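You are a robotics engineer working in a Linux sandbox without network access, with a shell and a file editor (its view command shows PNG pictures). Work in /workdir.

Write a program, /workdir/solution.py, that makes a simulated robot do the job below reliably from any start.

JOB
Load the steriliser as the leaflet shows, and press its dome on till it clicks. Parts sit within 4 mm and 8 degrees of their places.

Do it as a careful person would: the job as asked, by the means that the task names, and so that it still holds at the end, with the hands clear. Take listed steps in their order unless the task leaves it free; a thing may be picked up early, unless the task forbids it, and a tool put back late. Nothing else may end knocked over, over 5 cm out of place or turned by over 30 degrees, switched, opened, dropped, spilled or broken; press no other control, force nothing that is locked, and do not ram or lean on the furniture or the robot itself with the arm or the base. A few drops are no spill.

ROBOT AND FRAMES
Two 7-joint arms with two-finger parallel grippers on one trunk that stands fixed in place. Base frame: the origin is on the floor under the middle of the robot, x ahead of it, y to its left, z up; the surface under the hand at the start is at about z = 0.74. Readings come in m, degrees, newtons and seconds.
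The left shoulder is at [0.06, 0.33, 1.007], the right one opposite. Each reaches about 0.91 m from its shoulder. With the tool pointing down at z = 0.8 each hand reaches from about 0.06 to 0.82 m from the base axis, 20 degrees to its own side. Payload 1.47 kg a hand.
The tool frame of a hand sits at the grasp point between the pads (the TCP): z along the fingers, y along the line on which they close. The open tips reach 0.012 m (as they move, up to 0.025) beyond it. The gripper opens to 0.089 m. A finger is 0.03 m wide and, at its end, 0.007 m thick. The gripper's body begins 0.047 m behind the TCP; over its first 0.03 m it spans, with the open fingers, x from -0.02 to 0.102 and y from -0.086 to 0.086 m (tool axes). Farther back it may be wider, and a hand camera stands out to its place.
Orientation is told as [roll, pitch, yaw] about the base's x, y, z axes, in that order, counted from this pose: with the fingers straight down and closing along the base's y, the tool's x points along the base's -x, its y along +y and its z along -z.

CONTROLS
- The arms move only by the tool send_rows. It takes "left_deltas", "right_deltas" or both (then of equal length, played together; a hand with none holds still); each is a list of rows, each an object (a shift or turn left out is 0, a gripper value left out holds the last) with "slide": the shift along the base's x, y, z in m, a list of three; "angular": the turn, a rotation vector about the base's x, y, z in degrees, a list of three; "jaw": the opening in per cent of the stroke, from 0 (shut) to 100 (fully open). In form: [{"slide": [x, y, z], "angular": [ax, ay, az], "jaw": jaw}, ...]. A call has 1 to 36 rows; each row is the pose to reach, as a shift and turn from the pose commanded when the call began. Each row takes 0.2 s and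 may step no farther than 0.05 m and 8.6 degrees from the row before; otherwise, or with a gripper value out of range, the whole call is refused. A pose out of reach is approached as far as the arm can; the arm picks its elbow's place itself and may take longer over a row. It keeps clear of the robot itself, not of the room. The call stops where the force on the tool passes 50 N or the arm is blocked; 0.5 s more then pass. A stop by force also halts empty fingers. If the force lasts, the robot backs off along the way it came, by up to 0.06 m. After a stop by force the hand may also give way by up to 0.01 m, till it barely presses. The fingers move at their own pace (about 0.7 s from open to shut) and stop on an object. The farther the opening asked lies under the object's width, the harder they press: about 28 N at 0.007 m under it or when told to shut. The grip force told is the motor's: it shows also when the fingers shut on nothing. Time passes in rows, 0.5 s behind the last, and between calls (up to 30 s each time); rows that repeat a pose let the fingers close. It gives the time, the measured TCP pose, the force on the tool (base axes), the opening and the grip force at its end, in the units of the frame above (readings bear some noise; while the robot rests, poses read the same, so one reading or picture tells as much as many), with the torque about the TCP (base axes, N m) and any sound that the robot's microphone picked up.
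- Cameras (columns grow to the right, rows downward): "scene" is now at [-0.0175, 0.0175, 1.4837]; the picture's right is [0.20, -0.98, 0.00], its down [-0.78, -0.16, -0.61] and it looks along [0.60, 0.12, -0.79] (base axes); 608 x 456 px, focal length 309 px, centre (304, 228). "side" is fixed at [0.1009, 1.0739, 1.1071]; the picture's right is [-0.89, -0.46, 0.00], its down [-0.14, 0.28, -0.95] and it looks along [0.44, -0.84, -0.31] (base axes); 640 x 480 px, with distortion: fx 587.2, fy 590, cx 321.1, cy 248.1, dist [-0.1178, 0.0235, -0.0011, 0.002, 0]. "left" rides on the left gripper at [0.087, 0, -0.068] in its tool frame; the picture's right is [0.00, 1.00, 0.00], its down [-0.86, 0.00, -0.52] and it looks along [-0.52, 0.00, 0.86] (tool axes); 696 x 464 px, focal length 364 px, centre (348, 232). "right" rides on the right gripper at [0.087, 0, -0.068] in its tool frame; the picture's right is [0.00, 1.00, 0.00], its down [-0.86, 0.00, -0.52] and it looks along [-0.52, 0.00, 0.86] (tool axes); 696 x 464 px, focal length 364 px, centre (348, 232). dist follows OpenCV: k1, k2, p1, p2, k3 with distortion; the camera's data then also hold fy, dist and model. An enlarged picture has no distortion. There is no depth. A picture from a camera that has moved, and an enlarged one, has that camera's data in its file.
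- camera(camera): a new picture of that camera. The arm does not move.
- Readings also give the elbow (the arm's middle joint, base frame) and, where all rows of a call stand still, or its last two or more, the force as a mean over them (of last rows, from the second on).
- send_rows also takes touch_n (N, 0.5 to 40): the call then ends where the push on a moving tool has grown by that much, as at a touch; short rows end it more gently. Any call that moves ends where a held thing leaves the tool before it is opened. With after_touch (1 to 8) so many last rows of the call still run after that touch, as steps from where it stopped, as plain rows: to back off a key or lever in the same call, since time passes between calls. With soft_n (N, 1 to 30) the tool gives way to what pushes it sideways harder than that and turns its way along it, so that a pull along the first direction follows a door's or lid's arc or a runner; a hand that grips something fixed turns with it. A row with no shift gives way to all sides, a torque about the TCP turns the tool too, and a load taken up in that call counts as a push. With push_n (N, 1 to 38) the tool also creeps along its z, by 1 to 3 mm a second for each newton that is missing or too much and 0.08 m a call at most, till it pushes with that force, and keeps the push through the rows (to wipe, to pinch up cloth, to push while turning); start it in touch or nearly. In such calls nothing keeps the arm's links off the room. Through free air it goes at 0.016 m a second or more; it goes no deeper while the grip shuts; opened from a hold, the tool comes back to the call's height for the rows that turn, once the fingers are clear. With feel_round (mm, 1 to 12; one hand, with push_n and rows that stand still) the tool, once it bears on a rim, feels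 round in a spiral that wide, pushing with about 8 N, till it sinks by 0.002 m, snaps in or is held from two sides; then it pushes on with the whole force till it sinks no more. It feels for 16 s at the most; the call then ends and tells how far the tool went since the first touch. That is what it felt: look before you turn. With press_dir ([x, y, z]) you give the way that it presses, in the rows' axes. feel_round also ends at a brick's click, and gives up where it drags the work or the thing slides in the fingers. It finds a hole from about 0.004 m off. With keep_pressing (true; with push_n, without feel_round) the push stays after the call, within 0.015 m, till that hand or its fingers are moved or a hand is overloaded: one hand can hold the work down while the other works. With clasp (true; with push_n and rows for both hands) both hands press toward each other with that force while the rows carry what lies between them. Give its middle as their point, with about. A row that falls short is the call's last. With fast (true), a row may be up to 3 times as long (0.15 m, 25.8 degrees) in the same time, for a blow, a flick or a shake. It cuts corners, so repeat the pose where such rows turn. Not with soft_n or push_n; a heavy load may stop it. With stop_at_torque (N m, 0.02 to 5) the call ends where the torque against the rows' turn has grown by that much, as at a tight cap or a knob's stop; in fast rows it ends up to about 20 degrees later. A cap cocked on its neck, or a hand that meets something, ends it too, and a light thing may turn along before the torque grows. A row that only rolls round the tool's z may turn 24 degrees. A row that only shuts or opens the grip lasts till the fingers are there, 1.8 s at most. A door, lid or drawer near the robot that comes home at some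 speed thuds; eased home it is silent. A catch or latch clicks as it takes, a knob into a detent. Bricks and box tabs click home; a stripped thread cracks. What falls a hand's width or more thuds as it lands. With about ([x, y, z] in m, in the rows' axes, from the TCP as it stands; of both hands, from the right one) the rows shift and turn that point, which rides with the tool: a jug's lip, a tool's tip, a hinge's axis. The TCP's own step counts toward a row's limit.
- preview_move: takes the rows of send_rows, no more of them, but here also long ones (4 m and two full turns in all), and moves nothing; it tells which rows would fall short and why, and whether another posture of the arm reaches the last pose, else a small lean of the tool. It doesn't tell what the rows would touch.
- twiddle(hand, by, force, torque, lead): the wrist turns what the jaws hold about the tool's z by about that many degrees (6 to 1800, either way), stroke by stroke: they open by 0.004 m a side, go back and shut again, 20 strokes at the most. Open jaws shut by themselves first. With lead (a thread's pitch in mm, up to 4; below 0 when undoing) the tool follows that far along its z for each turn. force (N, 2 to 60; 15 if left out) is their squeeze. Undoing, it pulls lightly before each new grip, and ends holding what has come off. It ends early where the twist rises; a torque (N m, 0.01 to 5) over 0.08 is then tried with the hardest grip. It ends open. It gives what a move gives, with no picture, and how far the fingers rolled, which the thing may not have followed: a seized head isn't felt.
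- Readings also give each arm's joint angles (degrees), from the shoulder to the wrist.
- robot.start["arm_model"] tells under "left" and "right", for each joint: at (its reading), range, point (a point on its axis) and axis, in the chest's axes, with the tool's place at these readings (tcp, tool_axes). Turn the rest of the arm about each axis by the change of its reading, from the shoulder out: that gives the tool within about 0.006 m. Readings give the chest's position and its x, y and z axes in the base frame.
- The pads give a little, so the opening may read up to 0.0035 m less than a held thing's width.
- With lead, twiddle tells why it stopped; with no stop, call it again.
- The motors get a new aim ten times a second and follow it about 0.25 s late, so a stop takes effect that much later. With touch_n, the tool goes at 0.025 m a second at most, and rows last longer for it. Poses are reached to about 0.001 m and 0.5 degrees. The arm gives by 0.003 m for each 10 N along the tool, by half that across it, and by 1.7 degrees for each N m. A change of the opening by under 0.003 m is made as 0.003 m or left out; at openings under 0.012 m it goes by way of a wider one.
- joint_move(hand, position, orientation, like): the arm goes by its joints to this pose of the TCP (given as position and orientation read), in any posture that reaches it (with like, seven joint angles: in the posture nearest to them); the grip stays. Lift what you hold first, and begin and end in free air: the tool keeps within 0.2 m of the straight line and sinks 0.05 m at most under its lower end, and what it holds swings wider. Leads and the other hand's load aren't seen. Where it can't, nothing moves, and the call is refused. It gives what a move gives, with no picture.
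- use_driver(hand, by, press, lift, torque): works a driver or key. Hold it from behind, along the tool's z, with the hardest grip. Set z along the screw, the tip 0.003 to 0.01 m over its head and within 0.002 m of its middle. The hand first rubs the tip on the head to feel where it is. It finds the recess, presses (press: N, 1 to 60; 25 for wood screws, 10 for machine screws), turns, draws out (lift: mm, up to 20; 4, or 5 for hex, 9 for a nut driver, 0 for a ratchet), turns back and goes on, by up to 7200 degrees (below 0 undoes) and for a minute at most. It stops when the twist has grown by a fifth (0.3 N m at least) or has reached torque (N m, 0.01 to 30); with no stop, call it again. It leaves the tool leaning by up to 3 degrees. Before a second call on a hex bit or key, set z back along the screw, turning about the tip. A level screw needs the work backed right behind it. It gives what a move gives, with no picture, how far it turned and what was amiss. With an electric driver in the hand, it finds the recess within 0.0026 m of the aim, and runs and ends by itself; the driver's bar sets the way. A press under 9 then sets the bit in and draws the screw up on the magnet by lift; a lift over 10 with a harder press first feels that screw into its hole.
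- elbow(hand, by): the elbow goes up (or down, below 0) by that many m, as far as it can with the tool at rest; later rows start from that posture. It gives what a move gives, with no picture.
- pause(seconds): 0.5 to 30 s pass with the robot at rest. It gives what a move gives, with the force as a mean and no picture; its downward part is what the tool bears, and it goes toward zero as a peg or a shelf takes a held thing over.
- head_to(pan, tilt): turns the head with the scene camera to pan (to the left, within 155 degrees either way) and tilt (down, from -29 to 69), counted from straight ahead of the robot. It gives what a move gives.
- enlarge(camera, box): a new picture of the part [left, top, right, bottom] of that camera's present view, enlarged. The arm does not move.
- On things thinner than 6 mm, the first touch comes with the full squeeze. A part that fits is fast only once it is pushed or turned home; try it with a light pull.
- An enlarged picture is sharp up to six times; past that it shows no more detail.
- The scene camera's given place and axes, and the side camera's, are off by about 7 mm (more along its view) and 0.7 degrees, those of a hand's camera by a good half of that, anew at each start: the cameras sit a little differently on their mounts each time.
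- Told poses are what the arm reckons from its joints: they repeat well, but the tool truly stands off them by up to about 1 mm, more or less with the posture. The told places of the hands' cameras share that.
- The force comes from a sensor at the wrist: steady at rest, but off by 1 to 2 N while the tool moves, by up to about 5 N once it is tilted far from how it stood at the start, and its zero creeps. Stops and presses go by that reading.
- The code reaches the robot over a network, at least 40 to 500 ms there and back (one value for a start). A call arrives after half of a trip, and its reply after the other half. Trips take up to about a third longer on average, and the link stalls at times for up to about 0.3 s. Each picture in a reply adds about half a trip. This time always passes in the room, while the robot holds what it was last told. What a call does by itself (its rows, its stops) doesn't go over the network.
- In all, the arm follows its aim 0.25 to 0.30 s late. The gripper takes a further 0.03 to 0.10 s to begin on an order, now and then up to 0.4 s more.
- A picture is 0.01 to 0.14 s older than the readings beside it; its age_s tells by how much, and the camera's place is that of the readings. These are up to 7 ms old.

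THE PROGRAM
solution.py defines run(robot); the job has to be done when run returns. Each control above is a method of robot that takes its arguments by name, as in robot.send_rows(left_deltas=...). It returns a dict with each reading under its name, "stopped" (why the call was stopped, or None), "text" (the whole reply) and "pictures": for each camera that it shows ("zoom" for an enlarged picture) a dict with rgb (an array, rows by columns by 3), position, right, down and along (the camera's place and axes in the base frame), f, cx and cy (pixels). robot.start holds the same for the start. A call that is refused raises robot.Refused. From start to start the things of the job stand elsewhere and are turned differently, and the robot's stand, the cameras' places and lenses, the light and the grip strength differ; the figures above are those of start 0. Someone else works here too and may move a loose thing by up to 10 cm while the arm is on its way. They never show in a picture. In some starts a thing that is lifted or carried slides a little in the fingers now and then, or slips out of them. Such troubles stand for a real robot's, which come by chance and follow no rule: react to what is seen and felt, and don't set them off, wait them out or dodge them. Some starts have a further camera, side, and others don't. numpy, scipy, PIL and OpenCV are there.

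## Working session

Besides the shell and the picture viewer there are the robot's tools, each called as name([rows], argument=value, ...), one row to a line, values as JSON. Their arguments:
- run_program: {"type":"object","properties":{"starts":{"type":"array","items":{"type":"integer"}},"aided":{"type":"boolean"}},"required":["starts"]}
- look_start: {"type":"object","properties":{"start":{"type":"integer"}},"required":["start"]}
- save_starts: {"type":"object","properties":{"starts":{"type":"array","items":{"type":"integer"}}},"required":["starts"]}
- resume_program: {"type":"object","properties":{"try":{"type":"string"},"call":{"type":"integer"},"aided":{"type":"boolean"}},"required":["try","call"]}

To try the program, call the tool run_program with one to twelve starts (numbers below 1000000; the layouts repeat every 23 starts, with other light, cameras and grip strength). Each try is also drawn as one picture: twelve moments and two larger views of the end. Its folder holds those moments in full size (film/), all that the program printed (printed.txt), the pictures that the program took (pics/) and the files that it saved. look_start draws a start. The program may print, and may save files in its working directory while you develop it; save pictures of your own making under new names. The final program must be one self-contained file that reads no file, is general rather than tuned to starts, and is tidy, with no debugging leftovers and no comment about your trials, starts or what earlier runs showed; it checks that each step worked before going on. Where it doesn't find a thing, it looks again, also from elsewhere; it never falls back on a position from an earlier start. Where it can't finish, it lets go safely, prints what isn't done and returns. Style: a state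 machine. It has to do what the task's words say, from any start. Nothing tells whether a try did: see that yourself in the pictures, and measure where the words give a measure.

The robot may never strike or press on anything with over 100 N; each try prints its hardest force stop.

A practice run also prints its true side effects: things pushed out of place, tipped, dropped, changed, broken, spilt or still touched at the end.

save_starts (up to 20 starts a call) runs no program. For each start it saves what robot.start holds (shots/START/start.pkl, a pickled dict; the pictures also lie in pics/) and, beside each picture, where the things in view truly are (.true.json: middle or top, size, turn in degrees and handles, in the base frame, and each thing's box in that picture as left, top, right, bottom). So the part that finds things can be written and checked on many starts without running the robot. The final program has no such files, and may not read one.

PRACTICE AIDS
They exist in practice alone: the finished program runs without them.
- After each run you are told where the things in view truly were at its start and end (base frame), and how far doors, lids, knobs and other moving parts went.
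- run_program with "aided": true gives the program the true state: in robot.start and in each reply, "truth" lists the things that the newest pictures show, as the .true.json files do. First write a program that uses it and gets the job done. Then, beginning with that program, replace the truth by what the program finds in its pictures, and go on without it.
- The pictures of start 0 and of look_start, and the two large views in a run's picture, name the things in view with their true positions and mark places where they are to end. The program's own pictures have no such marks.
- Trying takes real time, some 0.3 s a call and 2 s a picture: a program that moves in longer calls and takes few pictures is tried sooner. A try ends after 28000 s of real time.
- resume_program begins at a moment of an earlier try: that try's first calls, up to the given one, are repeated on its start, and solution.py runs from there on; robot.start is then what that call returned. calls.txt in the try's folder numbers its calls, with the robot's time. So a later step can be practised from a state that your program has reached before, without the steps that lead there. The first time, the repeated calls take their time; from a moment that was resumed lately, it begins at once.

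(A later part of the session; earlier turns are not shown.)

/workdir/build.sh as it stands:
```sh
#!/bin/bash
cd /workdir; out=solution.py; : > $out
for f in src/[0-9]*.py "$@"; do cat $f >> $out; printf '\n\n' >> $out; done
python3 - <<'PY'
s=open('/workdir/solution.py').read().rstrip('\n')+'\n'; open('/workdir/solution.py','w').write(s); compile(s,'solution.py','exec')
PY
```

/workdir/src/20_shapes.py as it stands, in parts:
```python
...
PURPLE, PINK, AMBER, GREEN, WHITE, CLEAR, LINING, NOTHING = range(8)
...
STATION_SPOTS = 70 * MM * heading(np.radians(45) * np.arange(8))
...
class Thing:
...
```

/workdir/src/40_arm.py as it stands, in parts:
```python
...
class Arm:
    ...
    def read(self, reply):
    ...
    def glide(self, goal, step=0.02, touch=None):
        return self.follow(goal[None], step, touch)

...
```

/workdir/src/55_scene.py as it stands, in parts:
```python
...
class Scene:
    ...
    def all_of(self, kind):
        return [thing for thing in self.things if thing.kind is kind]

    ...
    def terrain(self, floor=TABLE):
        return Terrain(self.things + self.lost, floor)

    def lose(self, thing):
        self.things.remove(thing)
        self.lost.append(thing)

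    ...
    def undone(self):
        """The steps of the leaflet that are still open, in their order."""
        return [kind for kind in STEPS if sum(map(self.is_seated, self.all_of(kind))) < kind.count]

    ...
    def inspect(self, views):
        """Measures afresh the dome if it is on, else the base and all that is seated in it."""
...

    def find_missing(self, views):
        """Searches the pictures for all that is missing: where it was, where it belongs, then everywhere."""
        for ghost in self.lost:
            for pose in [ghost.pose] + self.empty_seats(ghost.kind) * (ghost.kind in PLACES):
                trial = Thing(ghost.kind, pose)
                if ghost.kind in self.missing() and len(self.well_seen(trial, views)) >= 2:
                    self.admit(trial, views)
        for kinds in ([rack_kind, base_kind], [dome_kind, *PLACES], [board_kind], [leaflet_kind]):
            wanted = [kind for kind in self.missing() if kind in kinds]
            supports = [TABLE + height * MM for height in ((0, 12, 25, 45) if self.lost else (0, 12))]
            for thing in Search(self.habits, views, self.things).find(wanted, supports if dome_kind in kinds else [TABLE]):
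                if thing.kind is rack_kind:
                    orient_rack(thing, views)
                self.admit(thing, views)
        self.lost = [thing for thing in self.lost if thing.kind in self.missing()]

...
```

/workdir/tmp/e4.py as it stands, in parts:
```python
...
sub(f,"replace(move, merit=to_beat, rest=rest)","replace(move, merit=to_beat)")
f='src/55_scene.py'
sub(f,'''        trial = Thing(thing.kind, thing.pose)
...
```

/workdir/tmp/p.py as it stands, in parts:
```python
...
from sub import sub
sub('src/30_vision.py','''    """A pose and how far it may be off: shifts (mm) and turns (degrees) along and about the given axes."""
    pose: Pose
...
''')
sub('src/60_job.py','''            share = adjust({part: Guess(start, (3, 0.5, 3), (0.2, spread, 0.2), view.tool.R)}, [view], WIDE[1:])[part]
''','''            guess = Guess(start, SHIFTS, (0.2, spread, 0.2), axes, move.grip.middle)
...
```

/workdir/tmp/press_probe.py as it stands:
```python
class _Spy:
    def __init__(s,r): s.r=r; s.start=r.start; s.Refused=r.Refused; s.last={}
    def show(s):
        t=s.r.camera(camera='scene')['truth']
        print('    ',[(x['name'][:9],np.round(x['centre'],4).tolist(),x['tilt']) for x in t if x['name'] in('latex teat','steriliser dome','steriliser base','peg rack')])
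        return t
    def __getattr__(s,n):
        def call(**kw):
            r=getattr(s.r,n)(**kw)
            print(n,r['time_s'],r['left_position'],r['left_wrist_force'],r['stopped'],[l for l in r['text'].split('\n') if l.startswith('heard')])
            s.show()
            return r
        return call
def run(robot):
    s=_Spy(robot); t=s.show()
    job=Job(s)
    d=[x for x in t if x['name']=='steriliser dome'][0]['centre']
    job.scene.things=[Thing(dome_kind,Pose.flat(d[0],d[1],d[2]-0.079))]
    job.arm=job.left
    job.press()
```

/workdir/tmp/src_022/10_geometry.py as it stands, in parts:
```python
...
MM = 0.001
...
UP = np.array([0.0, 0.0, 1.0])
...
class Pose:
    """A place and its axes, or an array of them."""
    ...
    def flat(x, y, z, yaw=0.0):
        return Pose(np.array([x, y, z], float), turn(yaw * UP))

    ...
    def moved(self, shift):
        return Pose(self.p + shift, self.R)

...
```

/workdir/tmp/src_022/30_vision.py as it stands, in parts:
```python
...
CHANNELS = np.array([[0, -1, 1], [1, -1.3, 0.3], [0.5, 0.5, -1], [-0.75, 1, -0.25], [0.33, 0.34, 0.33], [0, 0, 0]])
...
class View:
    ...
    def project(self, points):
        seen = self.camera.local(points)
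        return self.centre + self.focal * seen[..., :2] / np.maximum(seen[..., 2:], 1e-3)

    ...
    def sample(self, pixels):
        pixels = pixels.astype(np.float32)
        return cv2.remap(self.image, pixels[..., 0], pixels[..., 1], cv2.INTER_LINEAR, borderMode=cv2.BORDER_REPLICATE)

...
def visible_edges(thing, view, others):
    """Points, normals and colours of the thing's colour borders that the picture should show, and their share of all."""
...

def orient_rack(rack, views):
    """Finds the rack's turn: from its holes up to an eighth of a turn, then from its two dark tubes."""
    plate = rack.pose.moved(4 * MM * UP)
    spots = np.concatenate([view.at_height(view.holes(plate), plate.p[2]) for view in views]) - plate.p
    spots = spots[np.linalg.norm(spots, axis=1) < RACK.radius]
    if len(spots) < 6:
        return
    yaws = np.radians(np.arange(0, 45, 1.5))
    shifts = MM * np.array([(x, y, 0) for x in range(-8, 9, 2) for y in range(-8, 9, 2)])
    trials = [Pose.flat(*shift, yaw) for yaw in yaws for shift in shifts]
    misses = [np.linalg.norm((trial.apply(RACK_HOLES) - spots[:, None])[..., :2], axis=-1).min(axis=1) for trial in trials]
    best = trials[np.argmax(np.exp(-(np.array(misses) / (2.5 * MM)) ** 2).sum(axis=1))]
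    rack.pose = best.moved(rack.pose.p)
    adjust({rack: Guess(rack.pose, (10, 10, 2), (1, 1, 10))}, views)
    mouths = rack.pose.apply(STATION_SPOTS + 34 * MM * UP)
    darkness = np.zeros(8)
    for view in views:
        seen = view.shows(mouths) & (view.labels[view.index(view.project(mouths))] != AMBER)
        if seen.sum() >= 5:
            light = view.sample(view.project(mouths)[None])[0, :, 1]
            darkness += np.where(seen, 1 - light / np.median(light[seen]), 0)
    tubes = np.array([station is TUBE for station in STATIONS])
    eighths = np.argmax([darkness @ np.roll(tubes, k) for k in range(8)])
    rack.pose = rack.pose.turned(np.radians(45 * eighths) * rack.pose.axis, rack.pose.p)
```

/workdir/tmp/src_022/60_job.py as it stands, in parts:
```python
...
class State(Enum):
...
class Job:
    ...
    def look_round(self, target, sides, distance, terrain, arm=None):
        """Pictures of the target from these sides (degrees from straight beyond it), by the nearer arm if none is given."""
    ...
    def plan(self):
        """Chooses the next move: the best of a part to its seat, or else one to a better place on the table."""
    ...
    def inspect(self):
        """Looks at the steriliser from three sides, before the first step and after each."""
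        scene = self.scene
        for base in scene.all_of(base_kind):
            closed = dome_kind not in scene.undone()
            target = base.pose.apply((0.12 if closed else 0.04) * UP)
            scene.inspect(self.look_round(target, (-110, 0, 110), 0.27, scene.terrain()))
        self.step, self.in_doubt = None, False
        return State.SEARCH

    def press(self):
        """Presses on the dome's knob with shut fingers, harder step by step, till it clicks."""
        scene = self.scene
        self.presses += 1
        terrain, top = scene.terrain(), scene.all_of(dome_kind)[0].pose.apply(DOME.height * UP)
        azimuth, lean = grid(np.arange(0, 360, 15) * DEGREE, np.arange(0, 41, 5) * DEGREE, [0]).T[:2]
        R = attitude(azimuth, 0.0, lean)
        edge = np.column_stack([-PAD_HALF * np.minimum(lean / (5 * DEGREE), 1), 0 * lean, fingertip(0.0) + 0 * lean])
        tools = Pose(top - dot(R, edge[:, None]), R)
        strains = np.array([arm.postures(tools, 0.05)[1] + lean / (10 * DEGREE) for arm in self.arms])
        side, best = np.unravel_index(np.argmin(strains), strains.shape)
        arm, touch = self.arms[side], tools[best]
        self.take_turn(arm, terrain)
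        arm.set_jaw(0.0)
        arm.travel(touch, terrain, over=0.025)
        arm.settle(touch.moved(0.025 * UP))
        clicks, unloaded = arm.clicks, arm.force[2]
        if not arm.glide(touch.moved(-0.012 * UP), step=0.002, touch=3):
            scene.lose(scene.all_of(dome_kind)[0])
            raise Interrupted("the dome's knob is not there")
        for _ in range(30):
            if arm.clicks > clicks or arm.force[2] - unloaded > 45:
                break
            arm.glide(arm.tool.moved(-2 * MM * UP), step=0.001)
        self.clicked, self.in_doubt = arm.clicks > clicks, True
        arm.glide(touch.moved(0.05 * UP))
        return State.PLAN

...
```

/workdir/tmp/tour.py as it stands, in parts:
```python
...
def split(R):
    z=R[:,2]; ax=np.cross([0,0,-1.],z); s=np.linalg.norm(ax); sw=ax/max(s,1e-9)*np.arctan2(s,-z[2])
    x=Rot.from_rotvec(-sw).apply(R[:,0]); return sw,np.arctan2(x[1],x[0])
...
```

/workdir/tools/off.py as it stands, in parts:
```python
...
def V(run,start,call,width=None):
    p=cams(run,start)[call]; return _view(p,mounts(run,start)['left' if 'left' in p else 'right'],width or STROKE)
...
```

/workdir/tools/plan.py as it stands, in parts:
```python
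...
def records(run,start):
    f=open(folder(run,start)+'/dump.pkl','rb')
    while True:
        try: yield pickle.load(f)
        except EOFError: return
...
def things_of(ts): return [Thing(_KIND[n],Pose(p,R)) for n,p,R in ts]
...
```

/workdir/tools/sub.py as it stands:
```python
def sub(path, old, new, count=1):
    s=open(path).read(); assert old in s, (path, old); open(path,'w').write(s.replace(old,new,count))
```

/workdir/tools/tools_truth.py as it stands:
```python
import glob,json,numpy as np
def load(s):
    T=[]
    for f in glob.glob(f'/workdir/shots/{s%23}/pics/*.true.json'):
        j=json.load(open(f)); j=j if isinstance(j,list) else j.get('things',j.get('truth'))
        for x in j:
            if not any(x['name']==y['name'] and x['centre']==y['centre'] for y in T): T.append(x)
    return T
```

```bash
cd /workdir && sed -n 30,60p tools/plan.py && cat > tools/through.py <<'EOF'
exec(open('/workdir/tools/plan.py').read())
def tint(part,view,colour):
    points,normals,colours,_=visible_edges(part,view,())
    inner=(points-2.5*MM*normals)[colours==colour]
    if len(inner)<8: return np.nan
    px=view.sample(view.project(inner)[None])[0]
    return np.median(px@CHANNELS[colour]/px.mean(axis=1))
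for d in sorted(glob.glob('/workdir/runs/02[12]_start*')):
    run,s=int(d.split('/')[-1][:3]),int(d.split('start')[-1])
    if 'Done:' not in open(d+'/printed.txt').read(): continue
    rec=[r for r in records(run,s) if r['state']=='inspect'][-3:]
    views=[V(run,s,r['n']) for r in rec]
    th=things_of(rec[0]['things']); out=[]
    for t in th:
        if t.kind in(teat_kind,soother_kind):
            c=AMBER if t.kind is teat_kind else PINK
            out.append(t.kind.name[0]+'%.2f'%np.nanmax([tint(t,v,c) for v in views]))
    rack=[t for t in th if t.kind is rack_kind][0]
    neg=[]
    for spot in STATION_SPOTS[[0,2,4]]:
        for k,c,h in((teat_kind,AMBER,23.5),(soother_kind,PINK,10.5)):
            t=Thing(k,rack.pose*Pose.flat(*(spot[:2]*.45),h*MM)); neg.append('%.2f'%np.nanmax([tint(t,v,c) for v in views]))
    print(run,s,*sorted(out),'|',*neg)
EOF
python3 tools/through.py 2>&1 | tail -30
```

```text
        if not job.scene.undone() or job.scene.undone()[0] is not kind: break
        st=job.plan()
        if st is State.UNBLOCK:
            job.blockages=1; st=job.unblock(); out.append('U'); job.scene.things+=job.scene.lost; job.scene.lost=[]
        if st is not State.APPROACH: out.append(f'FAIL({time.time()-t0:.0f}s)'); break
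        m=job.move; out.append(describe(m)+f' ({time.time()-t0:.0f}s)'); m.part.pose=m.rest or m.goal
    return out
def records(run,start):
    f=open(folder(run,start)+'/dump.pkl','rb')
    while True:
        try: yield pickle.load(f)
        except EOFError: return
_KIND={k.name:k for k in KINDS}
def things_of(ts): return [Thing(_KIND[n],Pose(p,R)) for n,p,R in ts]
def scene_at(run,start,n):
    r=[r for r in records(run,start) if r['state']=='plan' and r['n']<=n][-1]; sc=job.scene
    sc.things,sc.lost,sc.table=things_of(r['things']),things_of(r['lost']),r['table']; job.step=None; job.move=None; return sc
21 23 s0.20 s0.23 t0.14 t0.16 t0.18 | -0.01 -0.16 -0.01 -0.11 -0.01 -0.18
21 24 s0.22 s0.24 t0.11 t0.18 t0.18 | -0.01 -0.07 -0.00 -0.09 0.00 -0.13
21 25 s0.21 s0.26 t0.16 t0.23 t0.25 | 0.01 -0.09 0.00 -0.15 0.01 -0.17
21 27 s0.20 s0.24 t0.17 t0.20 t0.23 | 0.02 -0.12 0.00 -0.09 -0.00 -0.09
21 29 s0.19 s0.22 t0.14 t0.16 t0.22 | -0.01 -0.13 -0.01 -0.11 -0.00 -0.10
21 38 s0.21 s0.22 t0.13 t0.16 t0.17 | -0.00 -0.09 -0.01 -0.07 -0.01 -0.11
21 39 s0.23 s0.28 t0.17 t0.19 t0.21 | 0.00 -0.09 0.00 -0.08 0.02 -0.07
21 40 s0.17 s0.19 t0.17 t0.21 t0.21 | 0.00 -0.09 0.00 -0.15 0.00 -0.10
21 41 s0.21 s0.26 t0.14 t0.18 t0.22 | -0.01 -0.14 -0.00 -0.16 -0.01 -0.09
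21 42 s0.18 s0.19 t0.16 t0.18 t0.19 | 0.00 -0.09 -0.01 -0.13 -0.00 -0.11
21 49 s0.23 s0.28 t0.10 t0.13 t0.18 | 0.00 -0.13 0.01 -0.09 0.02 -0.11
22 46 s0.16 s0.19 t0.12 t0.14 t0.16 | -0.01 -0.16 -0.00 -0.11 -0.01 -0.19
22 50 s0.21 s0.23 t0.18 t0.22 t0.23 | 0.02 -0.09 0.00 -0.08 -0.00 -0.11
22 51 s0.21 s0.21 t0.13 t0.17 t0.18 | 0.01 -0.10 -0.01 -0.08 -0.00 -0.17
22 53 s0.16 s0.17 t0.13 t0.19 t0.20 | -0.00 -0.11 0.02 -0.14 -0.00 -0.08
22 54 s0.19 s0.23 t0.10 t0.10 t0.16 | 0.00 -0.10 -0.01 -0.08 -0.01 -0.11
22 55 s0.23 s0.24 t0.13 t0.18 t0.20 | -0.00 -0.09 -0.00 -0.10 -0.01 -0.11
22 57 s0.20 s0.24 t0.11 t0.18 t0.19 | 0.01 -0.09 -0.01 -0.07 -0.00 -0.17
22 58 s0.21 s0.23 t0.14 t0.14 t0.22 | 0.02 -0.12 0.01 -0.09 0.00 -0.09
22 59 s0.18 s0.21 t0.16 t0.17 t0.22 | 0.00 -0.08 0.01 -0.08 0.00 -0.14
22 60 s0.19 s0.22 t0.14 t0.16 t0.19 | -0.00 -0.17 0.00 -0.08 0.00 -0.10
22 65 s0.17 s0.18 t0.17 t0.18 t0.18 | -0.00 -0.09 -0.01 -0.15 -0.00 -0.10
```

```bash
cd /workdir && python3 - <<'PY'
import sys; sys.path.insert(0,'tools')
from sub import sub
sub('src/30_vision.py','''def orient_rack(rack, views):
''','''def shows_through(part, colour, view):
    """Whether the picture shows that colour of the part where it should be, pale as the dome makes it."""
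    points, normals, colours, _ = visible_edges(part, view, ())
    inner = (points - 2.5 * MM * normals)[colours == colour]
    if len(inner) < 8:
        return False
    pixels = view.sample(view.project(inner)[None])[0]
    return np.median(pixels @ CHANNELS[colour] / pixels.mean(axis=1)) > 0.06


def orient_rack(rack, views):
''')
sub('src/55_scene.py','''    def find_missing(self, views):
''','''    def look_through_dome(self, views):
        """Loses each teat or soother that is no longer seen in its place; the other parts cannot leave their pegs."""
        for kind, colour in ((teat_kind, AMBER), (soother_kind, PINK)):
            for part in self.all_of(kind):
                if not any(shows_through(part, colour, view) for view in views):
                    self.lose(part)

    def find_missing(self, views):
''')
sub('src/60_job.py','''            scene.inspect(self.look_round(target, (-110, 0, 110), 0.27, scene.terrain()))
        self.step, self.in_doubt = None, False
''','''            views = self.look_round(target, (-110, 0, 110), 0.27, scene.terrain())
            scene.inspect(views)
            if self.clicked and dome_kind not in scene.undone():
                scene.look_through_dome(views)
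                return State.FINISH
        self.step, self.in_doubt = None, False
''')
sub('src/60_job.py','''        clicks, unloaded = arm.clicks, arm.force[2]
''','''        clicks, unloaded = arm.clicks, arm.force
''')
sub('src/60_job.py','''            if arm.clicks > clicks or arm.force[2] - unloaded > 45:
                break
            arm.glide(arm.tool.moved(-2 * MM * UP), step=0.001)
''','''            push = arm.force - unloaded
            if arm.clicks > clicks or push[2] > 45:
                break
            giving_way = np.clip(0.15 * push[:2], -1, 1)
            arm.glide(arm.tool.moved(MM * np.append(giving_way, -2)), step=0.001)
''')
sub('src/60_job.py','''        """Presses on the dome's knob with shut fingers, harder step by step, till it clicks."""''','''        """Presses straight down on the dome's knob with shut fingers, harder step by step, till it clicks."""''')
PY
./build.sh tmp/press_probe.py
```

```text
(no output)
```

resume_program(try="023_start20", call=385, aided=true)

```text
start 20: the program ran to its end; ended at 713 s after 35 calls; force stops 0; side effects: none; picture: runs/028_start20/film.png
truly, at the start (base frame, m): steriliser base middle [0.607, 0.201, 0.761], turned -90.0 degrees; peg rack middle [0.662, 0.551, 0.779], turned -173.0 degrees; upturned bottle middle [0.417, 0.674, 0.796], turned 165.0 degrees; bottle collar middle [0.441, 0.131, 0.75], turned 39.0 degrees; latex teat middle [0.452, -0.086, 0.759], turned -78.0 degrees; upturned bottle middle [0.68, 0.367, 0.796], turned 165.0 degrees; bottle collar middle [0.407, 0.048, 0.75], turned -67.0 degrees; latex teat middle [0.559, -0.258, 0.759], turned -157.0 degrees; upturned bottle middle [0.514, 0.642, 0.765], turned 119.0 degrees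; bottle collar middle [0.377, -0.068, 0.75], turned -163.0 degrees; latex teat middle [0.42, -0.174, 0.759], turned 166.0 degrees; soother middle [0.382, 0.34, 0.759], turned -148.0 degrees; soother middle [0.381, 0.246, 0.759], turned 84.0 degrees; steriliser dome middle [0.631, -0.067, 0.819], turned -179.0 degrees; draining board middle [0.425, 0.4, 0.76], turned -90.0 degrees
truly, at the end (base frame, m): steriliser base middle [0.607, 0.201, 0.761], turned -90.0 degrees; peg rack middle [0.608, 0.199, 0.797], turned 162.0 degrees; upturned bottle middle [0.587, 0.132, 0.818], turned 96.0 degrees; bottle collar middle [0.545, 0.168, 0.772], turned 59.0 degrees; latex teat middle [0.631, 0.265, 0.801], turned -80.0 degrees; upturned bottle middle [0.675, 0.177, 0.818], turned 147.0 degrees; bottle collar middle [0.639, 0.136, 0.772], turned -68.0 degrees; latex teat middle [0.545, 0.168, 0.801], turned -121.0 degrees; upturned bottle middle [0.541, 0.221, 0.818], turned -21.0 degrees; bottle collar middle [0.63, 0.265, 0.772], turned 95.0 degrees; latex teat middle [0.639, 0.136, 0.801], turned 161.0 degrees; soother middle [0.577, 0.261, 0.788], turned 145.0 degrees; soother middle [0.671, 0.23, 0.788], turned 81.0 degrees; steriliser dome middle [0.607, 0.201, 0.849], turned -156.0 degrees; leaflet middle [0.922, 0.152, 0.873], turned -85.0 degrees; draining board middle [0.425, 0.4, 0.76], turned -90.0 degrees
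529] [-3.1, 1.3, 19.0] None []
     [('sterilise', [0.607, 0.201, 0.761], 0), ('peg rack', [0.608, 0.199, 0.797], 0), ('latex tea', [0.631, 0.265, 0.801], 0), ('latex tea', [0.545, 0.168, 0.801], 0), ('latex tea', [0.639, 0.136, 0.801], 0), ('sterilise', [0.608, 0.2, 0.85], 0)]
send_rows 702.3 [0.6076, 0.1998, 0.9529] [-4.0, 1.8, 21.6] None []
     [('sterilise', [0.607, 0.201, 0.761], 0), ('peg rack', [0.608, 0.199, 0.797], 0), ('latex tea', [0.631, 0.265, 0.801], 0), ('latex tea', [0.545, 0.168, 0.801], 0), ('latex tea', [0.639, 0.136, 0.801], 0), ('sterilise', [0.608, 0.2, 0.85], 0)]
send_rows 704.0 [0.6077, 0.2, 0.9529] [-4.6, 0.8, 24.2] None []
     [('sterilise', [0.607, 0.201, 0.761], 0), ('peg rack', [0.608, 0.199, 0.797], 0), ('latex tea', [0.631, 0.265, 0.801], 0), ('latex tea', [0.545, 0.168, 0.801], 0), ('latex tea', [0.639, 0.136, 0.801], 0), ('sterilise', [0.608, 0.201, 0.85], 0)]
send_rows 705.7 [0.6075, 0.2, 0.9529] [-3.9, 1.0, 26.5] None []
     [('sterilise', [0.607, 0.201, 0.761], 0), ('peg rack', [0.608, 0.199, 0.797], 0), ('latex tea', [0.631, 0.265, 0.801], 0), ('latex tea', [0.545, 0.168, 0.801], 0), ('latex tea', [0.639, 0.136, 0.801], 0), ('sterilise', [0.608, 0.201, 0.85], 0)]
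send_rows 707.4 [0.6077, 0.1999, 0.9529] [-4.7, 1.4, 28.9] None []
     [('sterilise', [0.607, 0.201, 0.761], 0), ('peg rack', [0.608, 0.199, 0.797], 0), ('latex tea', [0.631, 0.265, 0.801], 0), ('latex tea', [0.545, 0.168, 0.801], 0), ('latex tea', [0.639, 0.136, 0.801], 0), ('sterilise', [0.608, 0.2, 0.85], 0)]
send_rows 709.0 [0.6073, 0.2001, 0.953] [-3.6, 0.8, 31.2] None []
     [('sterilise', [0.607, 0.201, 0.761], 0), ('peg rack', [0.608, 0.199, 0.797], 0), ('latex tea', [0.631, 0.265, 0.801], 0), ('latex tea', [0.545, 0.168, 0.801], 0), ('latex tea', [0.639, 0.136, 0.801], 0), ('sterilise', [0.608, 0.201, 0.85], 0)]
send_rows 710.7 [0.6069, 0.2001, 0.952] [-5.1, 0.9, 33.5] None ['heard: snap']
     [('sterilise', [0.607, 0.201, 0.761], 0), ('peg rack', [0.608, 0.199, 0.797], 0), ('latex tea', [0.631, 0.265, 0.801], 0), ('latex tea', [0.545, 0.168, 0.801], 0), ('latex tea', [0.639, 0.136, 0.801], 0), ('sterilise', [0.607, 0.201, 0.849], 0)]
send_rows 712.4 [0.6021, 0.2016, 0.9774] [-0.1, 0.1, 0.2] None []
     [('sterilise', [0.607, 0.201, 0.761], 0), ('peg rack', [0.608, 0.199, 0.797], 0), ('latex tea', [0.631, 0.265, 0.801], 0), ('latex tea', [0.545, 0.168, 0.801], 0), ('latex tea', [0.639, 0.136, 0.801], 0), ('sterilise', [0.607, 0.201, 0.849], 0)]
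```

```bash
cd /workdir && grep -v "^ " runs/028_start20/printed.txt | cut -c1-110; grep "^ " runs/028_start20/printed.txt | sed -e "s/sterilise/S/g; s/latex tea/T/g" | awk 'NR%4==0' | cut -c1-220
```

```text
send_rows 681.5 [0.6073, 0.2547, 1.0223] [-0.5, -0.1, 0.2] None []
joint_move 684.7 [0.6071, 0.1997, 0.9782] [-0.3, 0.0, 0.3] None []
send_rows 688.8 [0.6072, 0.1996, 0.9531] [-0.3, 0.3, 0.5] stopped in row 15 (left hand): the force on the tool
send_rows 690.5 [0.6073, 0.1996, 0.9531] [-0.9, 0.5, 3.3] None []
send_rows 692.1 [0.6075, 0.1998, 0.953] [-1.1, -0.3, 6.0] None []
send_rows 693.8 [0.6074, 0.1999, 0.953] [-0.2, 0.2, 8.1] None []
send_rows 695.5 [0.6075, 0.1999, 0.953] [-1.5, 0.4, 10.8] None []
send_rows 697.3 [0.6076, 0.1998, 0.953] [-2.6, 0.9, 13.7] None []
send_rows 698.9 [0.6077, 0.1999, 0.9529] [-3.8, 0.8, 16.3] None []
send_rows 700.6 [0.6076, 0.1998, 0.9529] [-3.1, 1.3, 19.0] None []
send_rows 702.3 [0.6076, 0.1998, 0.9529] [-4.0, 1.8, 21.6] None []
send_rows 704.0 [0.6077, 0.2, 0.9529] [-4.6, 0.8, 24.2] None []
send_rows 705.7 [0.6075, 0.2, 0.9529] [-3.9, 1.0, 26.5] None []
send_rows 707.4 [0.6077, 0.1999, 0.9529] [-4.7, 1.4, 28.9] None []
send_rows 709.0 [0.6073, 0.2001, 0.953] [-3.6, 0.8, 31.2] None []
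send_rows 710.7 [0.6069, 0.2001, 0.952] [-5.1, 0.9, 33.5] None ['heard: snap']
send_rows 712.4 [0.6021, 0.2016, 0.9774] [-0.1, 0.1, 0.2] None []
     [('S', [0.607, 0.201, 0.761], 0), ('peg rack', [0.608, 0.199, 0.797], 0), ('T', [0.631, 0.265, 0.801], 0), ('T', [0.545, 0.168, 0.801], 0), ('T', [0.639, 0.136, 0.801], 0), ('S', [0.607, 0.2, 0.85], 0)]
     [('S', [0.607, 0.201, 0.761], 0), ('peg rack', [0.608, 0.199, 0.797], 0), ('T', [0.631, 0.265, 0.801], 0), ('T', [0.545, 0.168, 0.801], 0), ('T', [0.639, 0.136, 0.801], 0), ('S', [0.608, 0.201, 0.85], 0)]
     [('S', [0.607, 0.201, 0.761], 0), ('peg rack', [0.608, 0.199, 0.797], 0), ('T', [0.631, 0.265, 0.801], 0), ('T', [0.545, 0.168, 0.801], 0), ('T', [0.639, 0.136, 0.801], 0), ('S', [0.608, 0.2, 0.85], 0)]
     [('S', [0.607, 0.201, 0.761], 0), ('peg rack', [0.608, 0.199, 0.797], 0), ('T', [0.631, 0.265, 0.801], 0), ('T', [0.545, 0.168, 0.801], 0), ('T', [0.639, 0.136, 0.801], 0), ('S', [0.608, 0.201, 0.85], 0)]
```

```bash
cd /workdir && ./build.sh tmp/dev.py
```

```text
(no output)
```

run_program(starts=[20,22,43,44,45,66,67,68,69,70], aided=true)

```text
start 20: the program ran to its end; ended at 799 s after 459 calls; force stops 0; side effects: none; picture: runs/029_start20/film.png
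truly, at the start (base frame, m): steriliser base middle [0.607, 0.201, 0.761], turned -90.0 degrees; peg rack middle [0.662, 0.551, 0.779], turned -173.0 degrees; upturned bottle middle [0.417, 0.674, 0.796], turned 165.0 degrees; bottle collar middle [0.441, 0.131, 0.75], turned 39.0 degrees; latex teat middle [0.452, -0.086, 0.759], turned -78.0 degrees; upturned bottle middle [0.68, 0.367, 0.796], turned 165.0 degrees; bottle collar middle [0.407, 0.048, 0.75], turned -67.0 degrees; latex teat middle [0.559, -0.258, 0.759], turned -157.0 degrees; upturned bottle middle [0.514, 0.642, 0.765], turned 119.0 degrees; bottle collar middle [0.377, -0.068, 0.75], turned -163.0 degrees; latex teat middle [0.42, -0.174, 0.759], turned 166.0 degrees; soother middle [0.382, 0.34, 0.759], turned -148.0 degrees; soother middle [0.381, 0.246, 0.759], turned 84.0 degrees; steriliser dome middle [0.631, -0.067, 0.819], turned -179.0 degrees; draining board middle [0.425, 0.4, 0.76], turned -90.0 degrees
truly, at the end (base frame, m): steriliser base middle [0.607, 0.201, 0.761], turned -90.0 degrees; peg rack middle [0.608, 0.2, 0.797], turned 148.0 degrees; upturned bottle middle [0.669, 0.163, 0.818], turned 100.0 degrees; bottle collar middle [0.54, 0.183, 0.772], turned 77.0 degrees; latex teat middle [0.624, 0.133, 0.801], turned 47.0 degrees; upturned bottle middle [0.573, 0.14, 0.818], turned 146.0 degrees; bottle collar middle [0.625, 0.132, 0.772], turned -63.0 degrees; latex teat middle [0.54, 0.184, 0.801], turned -125.0 degrees; upturned bottle middle [0.549, 0.238, 0.818], turned -8.0 degrees; bottle collar middle [0.645, 0.26, 0.772], turned -100.0 degrees; latex teat middle [0.646, 0.259, 0.801], turned 147.0 degrees; soother middle [0.592, 0.268, 0.788], turned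 134.0 degrees; soother middle [0.677, 0.217, 0.788], turned 82.0 degrees; steriliser dome middle [0.607, 0.201, 0.849], turned -163.0 degrees; draining board middle [0.425, 0.4, 0.76], turned -90.0 degrees

start 22: the program ran to its end; ended at 884 s after 476 calls; force stops 0; side effects: none; picture: runs/029_start22/film.png
truly, at the start (base frame, m): steriliser base middle [0.713, 0.023, 0.761], turned 176.0 degrees; peg rack middle [0.721, 0.298, 0.779], turned -172.0 degrees; upturned bottle middle [0.381, 0.283, 0.796], turned 61.0 degrees; bottle collar middle [0.497, -0.13, 0.75], turned -131.0 degrees; latex teat middle [0.553, -0.54, 0.759], turned 50.0 degrees; upturned bottle middle [0.543, 0.442, 0.796], turned -63.0 degrees; bottle collar middle [0.419, -0.115, 0.75], turned 41.0 degrees; latex teat middle [0.414, -0.188, 0.759], turned 46.0 degrees; upturned bottle middle [0.407, 0.199, 0.796], turned -177.0 degrees; bottle collar middle [0.474, -0.309, 0.75], turned 154.0 degrees; latex teat middle [0.482, -0.422, 0.759], turned -100.0 degrees; soother middle [0.419, 0.081, 0.763], turned 96.0 degrees; soother middle [0.466, -0.006, 0.759], turned 20.0 degrees; steriliser dome middle [0.693, -0.338, 0.819], turned 144.0 degrees; draining board middle [0.475, 0.2, 0.76], turned -90.0 degrees
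truly, at the end (base frame, m): steriliser base middle [0.713, 0.023, 0.761], turned 176.0 degrees; peg rack middle [0.715, 0.023, 0.797], turned 160.0 degrees; upturned bottle middle [0.782, 0.0, 0.818], turned 1.0 degrees; bottle collar middle [0.744, -0.039, 0.772], turned -148.0 degrees; latex teat middle [0.745, -0.04, 0.801], turned 55.0 degrees; upturned bottle middle [0.65, 0.046, 0.818], turned -114.0 degrees; bottle collar middle [0.739, 0.088, 0.772], turned 134.0 degrees; latex teat middle [0.739, 0.089, 0.801], turned 79.0 degrees; upturned bottle middle [0.691, -0.043, 0.818], turned 148.0 degrees; bottle collar middle [0.651, -0.006, 0.772], turned -98.0 degrees; latex teat middle [0.652, -0.006, 0.801], turned -44.0 degrees; soother middle [0.778, 0.054, 0.788], turned 54.0 degrees; soother middle [0.685, 0.087, 0.788], turned -63.0 degrees; steriliser dome middle [0.713, 0.023, 0.849], turned 171.0 degrees

start 43: the program ran to its end; ended at 643 s after 419 calls; force stops 0; side effects: none; picture: runs/029_start43/film.png
truly, at the start (base frame, m): steriliser base middle [0.607, 0.201, 0.761], turned -90.0 degrees; peg rack middle [0.662, 0.551, 0.779], turned -173.0 degrees; upturned bottle middle [0.417, 0.674, 0.796], turned 165.0 degrees; bottle collar middle [0.441, 0.131, 0.75], turned 39.0 degrees; latex teat middle [0.452, -0.086, 0.759], turned -78.0 degrees; upturned bottle middle [0.68, 0.367, 0.796], turned 165.0 degrees; bottle collar middle [0.407, 0.048, 0.75], turned -67.0 degrees; latex teat middle [0.559, -0.258, 0.759], turned -157.0 degrees; upturned bottle middle [0.514, 0.642, 0.765], turned 119.0 degrees; bottle collar middle [0.377, -0.068, 0.75], turned -163.0 degrees; latex teat middle [0.42,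 -0.174, 0.759], turned 166.0 degrees; soother middle [0.382, 0.34, 0.759], turned -148.0 degrees; soother middle [0.381, 0.246, 0.759], turned 84.0 degrees; steriliser dome middle [0.631, -0.067, 0.819], turned -179.0 degrees; draining board middle [0.425, 0.4, 0.76], turned -90.0 degrees; leaflet middle [0.922, 0.152, 0.873], turned -85.0 degrees
truly, at the end (base frame, m): steriliser base middle [0.607, 0.201, 0.761], turned -90.0 degrees; peg rack middle [0.609, 0.202, 0.797], turned 154.0 degrees; upturned bottle middle [0.545, 0.232, 0.818], turned 101.0 degrees; bottle collar middle [0.543, 0.178, 0.772], turned 52.0 degrees; latex teat middle [0.639, 0.265, 0.801], turned 16.0 degrees; upturned bottle middle [0.673, 0.171, 0.818], turned 156.0 degrees; bottle collar middle [0.639, 0.265, 0.772], turned 45.0 degrees; latex teat middle [0.543, 0.179, 0.801], turned -87.0 degrees; upturned bottle middle [0.578, 0.138, 0.818], turned 162.0 degrees; bottle collar middle [0.633, 0.136, 0.772], turned -149.0 degrees; latex teat middle [0.633, 0.136, 0.801], turned -103.0 degrees; soother middle [0.585, 0.268, 0.788], turned 132.0 degrees; soother middle [0.675, 0.225, 0.788], turned 82.0 degrees; steriliser dome middle [0.607, 0.201, 0.849], turned -150.0 degrees; draining board middle [0.425, 0.4, 0.76], turned -90.0 degrees

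start 44: the program ran to its end; ended at 675 s after 404 calls; force stops 0; side effects: none; picture: runs/029_start44/film.png
truly, at the start (base frame, m): steriliser base middle [0.704, 0.201, 0.761], turned -86.0 degrees; peg rack middle [0.729, 0.495, 0.779], turned -12.0 degrees; upturned bottle middle [0.438, 0.552, 0.796], turned 63.0 degrees; bottle collar middle [0.492, 0.155, 0.75], turned 30.0 degrees; latex teat middle [0.555, -0.083, 0.759], turned -38.0 degrees; upturned bottle middle [0.581, 0.696, 0.796], turned -37.0 degrees; bottle collar middle [0.512, 0.026, 0.75], turned 173.0 degrees; latex teat middle [0.71, 0.008, 0.759], turned -88.0 degrees; upturned bottle middle [0.503, 0.357, 0.806], turned -142.0 degrees; bottle collar middle [0.475, -0.103, 0.75], turned -83.0 degrees; latex teat middle [0.517, -0.232, 0.759], turned 166.0 degrees; soother middle [0.459, 0.242, 0.763], turned 150.0 degrees; soother middle [0.611, 0.019, 0.763], turned 123.0 degrees; steriliser dome middle [0.797, -0.188, 0.819], turned -100.0 degrees; draining board middle [0.525, 0.4, 0.76], turned -90.0 degrees
truly, at the end (base frame, m): steriliser base middle [0.704, 0.201, 0.761], turned -86.0 degrees; peg rack middle [0.705, 0.2, 0.797], turned -35.0 degrees; upturned bottle middle [0.649, 0.239, 0.818], turned 23.0 degrees; bottle collar middle [0.666, 0.142, 0.772], turned -28.0 degrees; latex teat middle [0.773, 0.212, 0.801], turned -45.0 degrees; upturned bottle middle [0.764, 0.159, 0.818], turned -80.0 degrees; bottle collar middle [0.694, 0.268, 0.772], turned 157.0 degrees; latex teat middle [0.693, 0.268, 0.801], turned -23.0 degrees; upturned bottle middle [0.746, 0.257, 0.818], turned -166.0 degrees; bottle collar middle [0.774,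 0.212, 0.772], turned -71.0 degrees; latex teat middle [0.665, 0.142, 0.801], turned -166.0 degrees; soother middle [0.717, 0.131, 0.788], turned 156.0 degrees; soother middle [0.636, 0.188, 0.788], turned 138.0 degrees; steriliser dome middle [0.704, 0.201, 0.849], turned -70.0 degrees; draining board middle [0.525, 0.4, 0.76], turned -90.0 degrees

start 45: the program ran to its end; ended at 823 s after 448 calls; force stops 0; side effects: none; picture: runs/029_start45/film.png
truly, at the start (base frame, m): steriliser base middle [0.713, 0.023, 0.761], turned 176.0 degrees; peg rack middle [0.721, 0.298, 0.779], turned -172.0 degrees; upturned bottle middle [0.381, 0.283, 0.796], turned 61.0 degrees; bottle collar middle [0.497, -0.13, 0.75], turned -131.0 degrees; latex teat middle [0.553, -0.54, 0.759], turned 50.0 degrees; upturned bottle middle [0.543, 0.442, 0.796], turned -63.0 degrees; bottle collar middle [0.419, -0.115, 0.75], turned 41.0 degrees; latex teat middle [0.414, -0.188, 0.759], turned 46.0 degrees; upturned bottle middle [0.407, 0.199, 0.796], turned -177.0 degrees; bottle collar middle [0.474, -0.309, 0.75], turned 154.0 degrees; latex teat middle [0.482, -0.422, 0.759], turned -100.0 degrees; soother middle [0.419, 0.081, 0.763], turned 96.0 degrees; soother middle [0.466, -0.006, 0.759], turned 20.0 degrees; steriliser dome middle [0.693, -0.338, 0.819], turned 144.0 degrees; draining board middle [0.475, 0.2, 0.76], turned -90.0 degrees
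truly, at the end (base frame, m): steriliser base middle [0.713, 0.023, 0.761], turned 176.0 degrees; peg rack middle [0.715, 0.024, 0.797], turned 171.0 degrees; upturned bottle middle [0.785, 0.013, 0.818], turned -14.0 degrees; bottle collar middle [0.727, 0.093, 0.772], turned -130.0 degrees; latex teat middle [0.756, -0.033, 0.801], turned 50.0 degrees; upturned bottle middle [0.647, 0.035, 0.818], turned -106.0 degrees; bottle collar middle [0.658, -0.017, 0.772], turned 15.0 degrees; latex teat middle [0.727, 0.094, 0.801], turned 62.0 degrees; upturned bottle middle [0.705, -0.044, 0.818], turned 140.0 degrees; bottle collar middle [0.756, -0.033, 0.772], turned 142.0 degrees; latex teat middle [0.659, -0.016, 0.801], turned 0.0 degrees; soother middle [0.772, 0.064, 0.788], turned 75.0 degrees; soother middle [0.675, 0.081, 0.788], turned 113.0 degrees; steriliser dome middle [0.713, 0.023, 0.849], turned 173.0 degrees

start 66: the program ran to its end; ended at 724 s after 404 calls; force stops 0; side effects: none; picture: runs/029_start66/film.png
truly, at the start (base frame, m): steriliser base middle [0.607, 0.201, 0.761], turned -90.0 degrees; peg rack middle [0.662, 0.551, 0.779], turned -173.0 degrees; upturned bottle middle [0.417, 0.674, 0.796], turned 165.0 degrees; bottle collar middle [0.441, 0.131, 0.75], turned 39.0 degrees; latex teat middle [0.452, -0.086, 0.759], turned -78.0 degrees; upturned bottle middle [0.679, 0.367, 0.796], turned 165.0 degrees; bottle collar middle [0.407, 0.048, 0.75], turned -67.0 degrees; latex teat middle [0.559, -0.258, 0.759], turned -157.0 degrees; upturned bottle middle [0.514, 0.642, 0.765], turned 119.0 degrees; bottle collar middle [0.377, -0.068, 0.75], turned -163.0 degrees; latex teat middle [0.42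, -0.174, 0.759], turned 166.0 degrees; soother middle [0.382, 0.34, 0.759], turned -148.0 degrees; soother middle [0.381, 0.246, 0.759], turned 84.0 degrees; steriliser dome middle [0.631, -0.066, 0.819], turned -179.0 degrees; draining board middle [0.425, 0.4, 0.76], turned -90.0 degrees
truly, at the end (base frame, m): steriliser base middle [0.607, 0.201, 0.761], turned -90.0 degrees; peg rack middle [0.609, 0.201, 0.797], turned 150.0 degrees; upturned bottle middle [0.575, 0.14, 0.818], turned 103.0 degrees; bottle collar middle [0.541, 0.182, 0.772], turned 130.0 degrees; latex teat middle [0.644, 0.261, 0.801], turned 3.0 degrees; upturned bottle middle [0.671, 0.166, 0.818], turned 139.0 degrees; bottle collar middle [0.628, 0.132, 0.772], turned -62.0 degrees; latex teat middle [0.541, 0.182, 0.801], turned -106.0 degrees; upturned bottle middle [0.549, 0.236, 0.818], turned -15.0 degrees; bottle collar middle [0.644, 0.261, 0.772], turned -85.0 degrees; latex teat middle [0.627, 0.133, 0.801], turned 163.0 degrees; soother middle [0.591, 0.268, 0.788], turned 139.0 degrees; soother middle [0.677, 0.219, 0.788], turned 80.0 degrees; steriliser dome middle [0.607, 0.201, 0.849], turned -166.0 degrees; draining board middle [0.425, 0.4, 0.76], turned -90.0 degrees

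start 67: the program ran to its end; ended at 642 s after 391 calls; force stops 0; side effects: none; picture: runs/029_start67/film.png
truly, at the start (base frame, m): steriliser base middle [0.704, 0.201, 0.761], turned -86.0 degrees; peg rack middle [0.729, 0.495, 0.779], turned -12.0 degrees; upturned bottle middle [0.439, 0.552, 0.796], turned 63.0 degrees; bottle collar middle [0.492, 0.155, 0.75], turned 30.0 degrees; latex teat middle [0.555, -0.083, 0.759], turned -38.0 degrees; upturned bottle middle [0.581, 0.696, 0.796], turned -37.0 degrees; bottle collar middle [0.512, 0.025, 0.75], turned 173.0 degrees; latex teat middle [0.71, 0.008, 0.759], turned -88.0 degrees; upturned bottle middle [0.503, 0.357, 0.806], turned -143.0 degrees; bottle collar middle [0.475, -0.103, 0.75], turned -83.0 degrees; latex teat middle [0.517, -0.232, 0.759], turned 166.0 degrees; soother middle [0.459, 0.242, 0.763], turned 150.0 degrees; soother middle [0.611, 0.019, 0.763], turned 123.0 degrees; steriliser dome middle [0.797, -0.188, 0.819], turned -100.0 degrees; draining board middle [0.525, 0.4, 0.76], turned -90.0 degrees
truly, at the end (base frame, m): steriliser base middle [0.704, 0.201, 0.761], turned -86.0 degrees; peg rack middle [0.706, 0.2, 0.797], turned -35.0 degrees; upturned bottle middle [0.65, 0.24, 0.818], turned 31.0 degrees; bottle collar middle [0.666, 0.143, 0.772], turned 104.0 degrees; latex teat middle [0.775, 0.213, 0.801], turned -40.0 degrees; upturned bottle middle [0.764, 0.16, 0.818], turned -99.0 degrees; bottle collar middle [0.693, 0.27, 0.772], turned 162.0 degrees; latex teat middle [0.666, 0.144, 0.801], turned -119.0 degrees; upturned bottle middle [0.746, 0.259, 0.818], turned -167.0 degrees; bottle collar middle [0.775, 0.213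, 0.772], turned -5.0 degrees; latex teat middle [0.694, 0.269, 0.801], turned -127.0 degrees; soother middle [0.719, 0.131, 0.788], turned 138.0 degrees; soother middle [0.638, 0.187, 0.788], turned 150.0 degrees; steriliser dome middle [0.704, 0.201, 0.849], turned -104.0 degrees; draining board middle [0.525, 0.4, 0.76], turned -90.0 degrees

start 68: the program ran to its end; ended at 711 s after 446 calls; force stops 0; side effects: none; picture: runs/029_start68/film.png
truly, at the start (base frame, m): steriliser base middle [0.713, 0.023, 0.761], turned 176.0 degrees; peg rack middle [0.721, 0.298, 0.779], turned -172.0 degrees; upturned bottle middle [0.381, 0.283, 0.796], turned 61.0 degrees; bottle collar middle [0.497, -0.13, 0.75], turned -131.0 degrees; latex teat middle [0.553, -0.54, 0.759], turned 50.0 degrees; upturned bottle middle [0.543, 0.442, 0.796], turned -63.0 degrees; bottle collar middle [0.419, -0.115, 0.75], turned 41.0 degrees; latex teat middle [0.414, -0.188, 0.759], turned 46.0 degrees; upturned bottle middle [0.407, 0.199, 0.796], turned -177.0 degrees; bottle collar middle [0.474, -0.309, 0.75], turned 154.0 degrees; latex teat middle [0.482, -0.422, 0.759], turned -100.0 degrees; soother middle [0.419, 0.081, 0.763], turned 96.0 degrees; soother middle [0.466, -0.006, 0.759], turned 20.0 degrees; steriliser dome middle [0.693, -0.338, 0.819], turned 144.0 degrees; draining board middle [0.475, 0.2, 0.76], turned -90.0 degrees
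truly, at the end (base frame, m): steriliser base middle [0.714, 0.023, 0.761], turned 176.0 degrees; peg rack middle [0.715, 0.023, 0.797], turned 174.0 degrees; upturned bottle middle [0.785, 0.017, 0.818], turned 13.0 degrees; bottle collar middle [0.723, 0.092, 0.772], turned -134.0 degrees; latex teat middle [0.76, -0.031, 0.801], turned 135.0 degrees; upturned bottle middle [0.647, 0.03, 0.818], turned -104.0 degrees; bottle collar middle [0.661, -0.021, 0.772], turned 81.0 degrees; latex teat middle [0.722, 0.092, 0.801], turned 83.0 degrees; upturned bottle middle [0.709, -0.046, 0.818], turned 157.0 degrees; bottle collar middle [0.759, -0.031, 0.772], turned -172.0 degrees; latex teat middle [0.661, -0.02, 0.801], turned -45.0 degrees; soother middle [0.769, 0.067, 0.788], turned 84.0 degrees; soother middle [0.67, 0.077, 0.788], turned 101.0 degrees; steriliser dome middle [0.714, 0.023, 0.849], turned -178.0 degrees

start 69: the program ran to its end; ended at 733 s after 397 calls; force stops 0; side effects: none; picture: runs/029_start69/film.png
truly, at the start (base frame, m): steriliser base middle [0.634, 0.176, 0.761], turned 57.0 degrees; peg rack middle [0.651, 0.513, 0.779], turned -158.0 degrees; upturned bottle middle [0.414, 0.637, 0.765], turned -180.0 degrees; bottle collar middle [0.35, 0.238, 0.75], turned 72.0 degrees; latex teat middle [0.46, -0.075, 0.759], turned -162.0 degrees; upturned bottle middle [0.425, 0.428, 0.806], turned -65.0 degrees; bottle collar middle [0.4, 0.034, 0.75], turned 27.0 degrees; latex teat middle [0.366, -0.237, 0.759], turned -18.0 degrees; upturned bottle middle [0.37, 0.337, 0.796], turned -156.0 degrees; bottle collar middle [0.443, -0.245, 0.75], turned -83.0 degrees; latex teat middle [0.48, -0.38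, 0.759], turned -117.0 degrees; soother middle [0.425, 0.264, 0.776], turned -90.0 degrees; soother middle [0.492, 0.065, 0.754], turned -97.0 degrees; steriliser dome middle [0.646, -0.201, 0.819], turned 85.0 degrees; draining board middle [0.425, 0.35, 0.76], turned -90.0 degrees
truly, at the end (base frame, m): steriliser base middle [0.634, 0.176, 0.761], turned 57.0 degrees; peg rack middle [0.635, 0.176, 0.797], turned 179.0 degrees; upturned bottle middle [0.566, 0.176, 0.818], turned -111.0 degrees; bottle collar middle [0.636, 0.244, 0.772], turned 118.0 degrees; latex teat middle [0.685, 0.126, 0.801], turned -128.0 degrees; upturned bottle middle [0.707, 0.174, 0.818], turned -98.0 degrees; bottle collar middle [0.684, 0.126, 0.772], turned 61.0 degrees; latex teat middle [0.636, 0.245, 0.801], turned 85.0 degrees; upturned bottle middle [0.636, 0.105, 0.818], turned -177.0 degrees; bottle collar middle [0.585, 0.127, 0.772], turned -27.0 degrees; latex teat middle [0.586, 0.126, 0.801], turned -104.0 degrees; soother middle [0.685, 0.224, 0.788], turned -92.0 degrees; soother middle [0.587, 0.226, 0.788], turned -170.0 degrees; steriliser dome middle [0.634, 0.176, 0.849], turned 85.0 degrees; draining board middle [0.425, 0.35, 0.76], turned -90.0 degrees

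start 70: the program ran to its end; ended at 858 s after 469 calls; force stops 0; side effects: none; picture: runs/029_start70/film.png
truly, at the start (base frame, m): steriliser base middle [0.639, 0.047, 0.761], turned -81.0 degrees; peg rack middle [0.649, 0.346, 0.779], turned 1.0 degrees; upturned bottle middle [0.545, 0.497, 0.796], turned -8.0 degrees; bottle collar middle [0.437, -0.076, 0.75], turned -161.0 degrees; latex teat middle [0.496, -0.425, 0.759], turned -51.0 degrees; upturned bottle middle [0.334, 0.292, 0.796], turned 74.0 degrees; bottle collar middle [0.362, -0.093, 0.75], turned -132.0 degrees; latex teat middle [0.503, -0.489, 0.759], turned 149.0 degrees; upturned bottle middle [0.398, 0.01, 0.796], turned -55.0 degrees; bottle collar middle [0.47, -0.279, 0.75], turned 39.0 degrees; latex teat middle [0.494, -0.157, 0.759], turned 99.0 degrees; soother middle [0.465, 0.237, 0.759], turned -40.0 degrees; soother middle [0.468, 0.357, 0.759], turned -98.0 degrees; steriliser dome middle [0.68, -0.255, 0.819], turned -104.0 degrees; draining board middle [0.425, 0.25, 0.76], turned -90.0 degrees
truly, at the end (base frame, m): steriliser base middle [0.639, 0.047, 0.761], turned -81.0 degrees; peg rack middle [0.639, 0.046, 0.797], turned -26.0 degrees; upturned bottle middle [0.671, 0.107, 0.818], turned -57.0 degrees; bottle collar middle [0.617, 0.112, 0.772], turned 156.0 degrees; latex teat middle [0.608, -0.016, 0.801], turned -66.0 degrees; upturned bottle middle [0.703, 0.015, 0.818], turned 41.0 degrees; bottle collar middle [0.706, 0.069, 0.772], turned -101.0 degrees; latex teat middle [0.617, 0.113, 0.801], turned -105.0 degrees; upturned bottle middle [0.577, 0.077, 0.818], turned -38.0 degrees; bottle collar middle [0.609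, -0.015, 0.772], turned 121.0 degrees; latex teat middle [0.706, 0.068, 0.801], turned -148.0 degrees; soother middle [0.662, -0.02, 0.788], turned 125.0 degrees; soother middle [0.572, 0.024, 0.788], turned 102.0 degrees; steriliser dome middle [0.639, 0.047, 0.849], turned -68.0 degrees; draining board middle [0.425, 0.25, 0.76], turned -90.0 degrees
```

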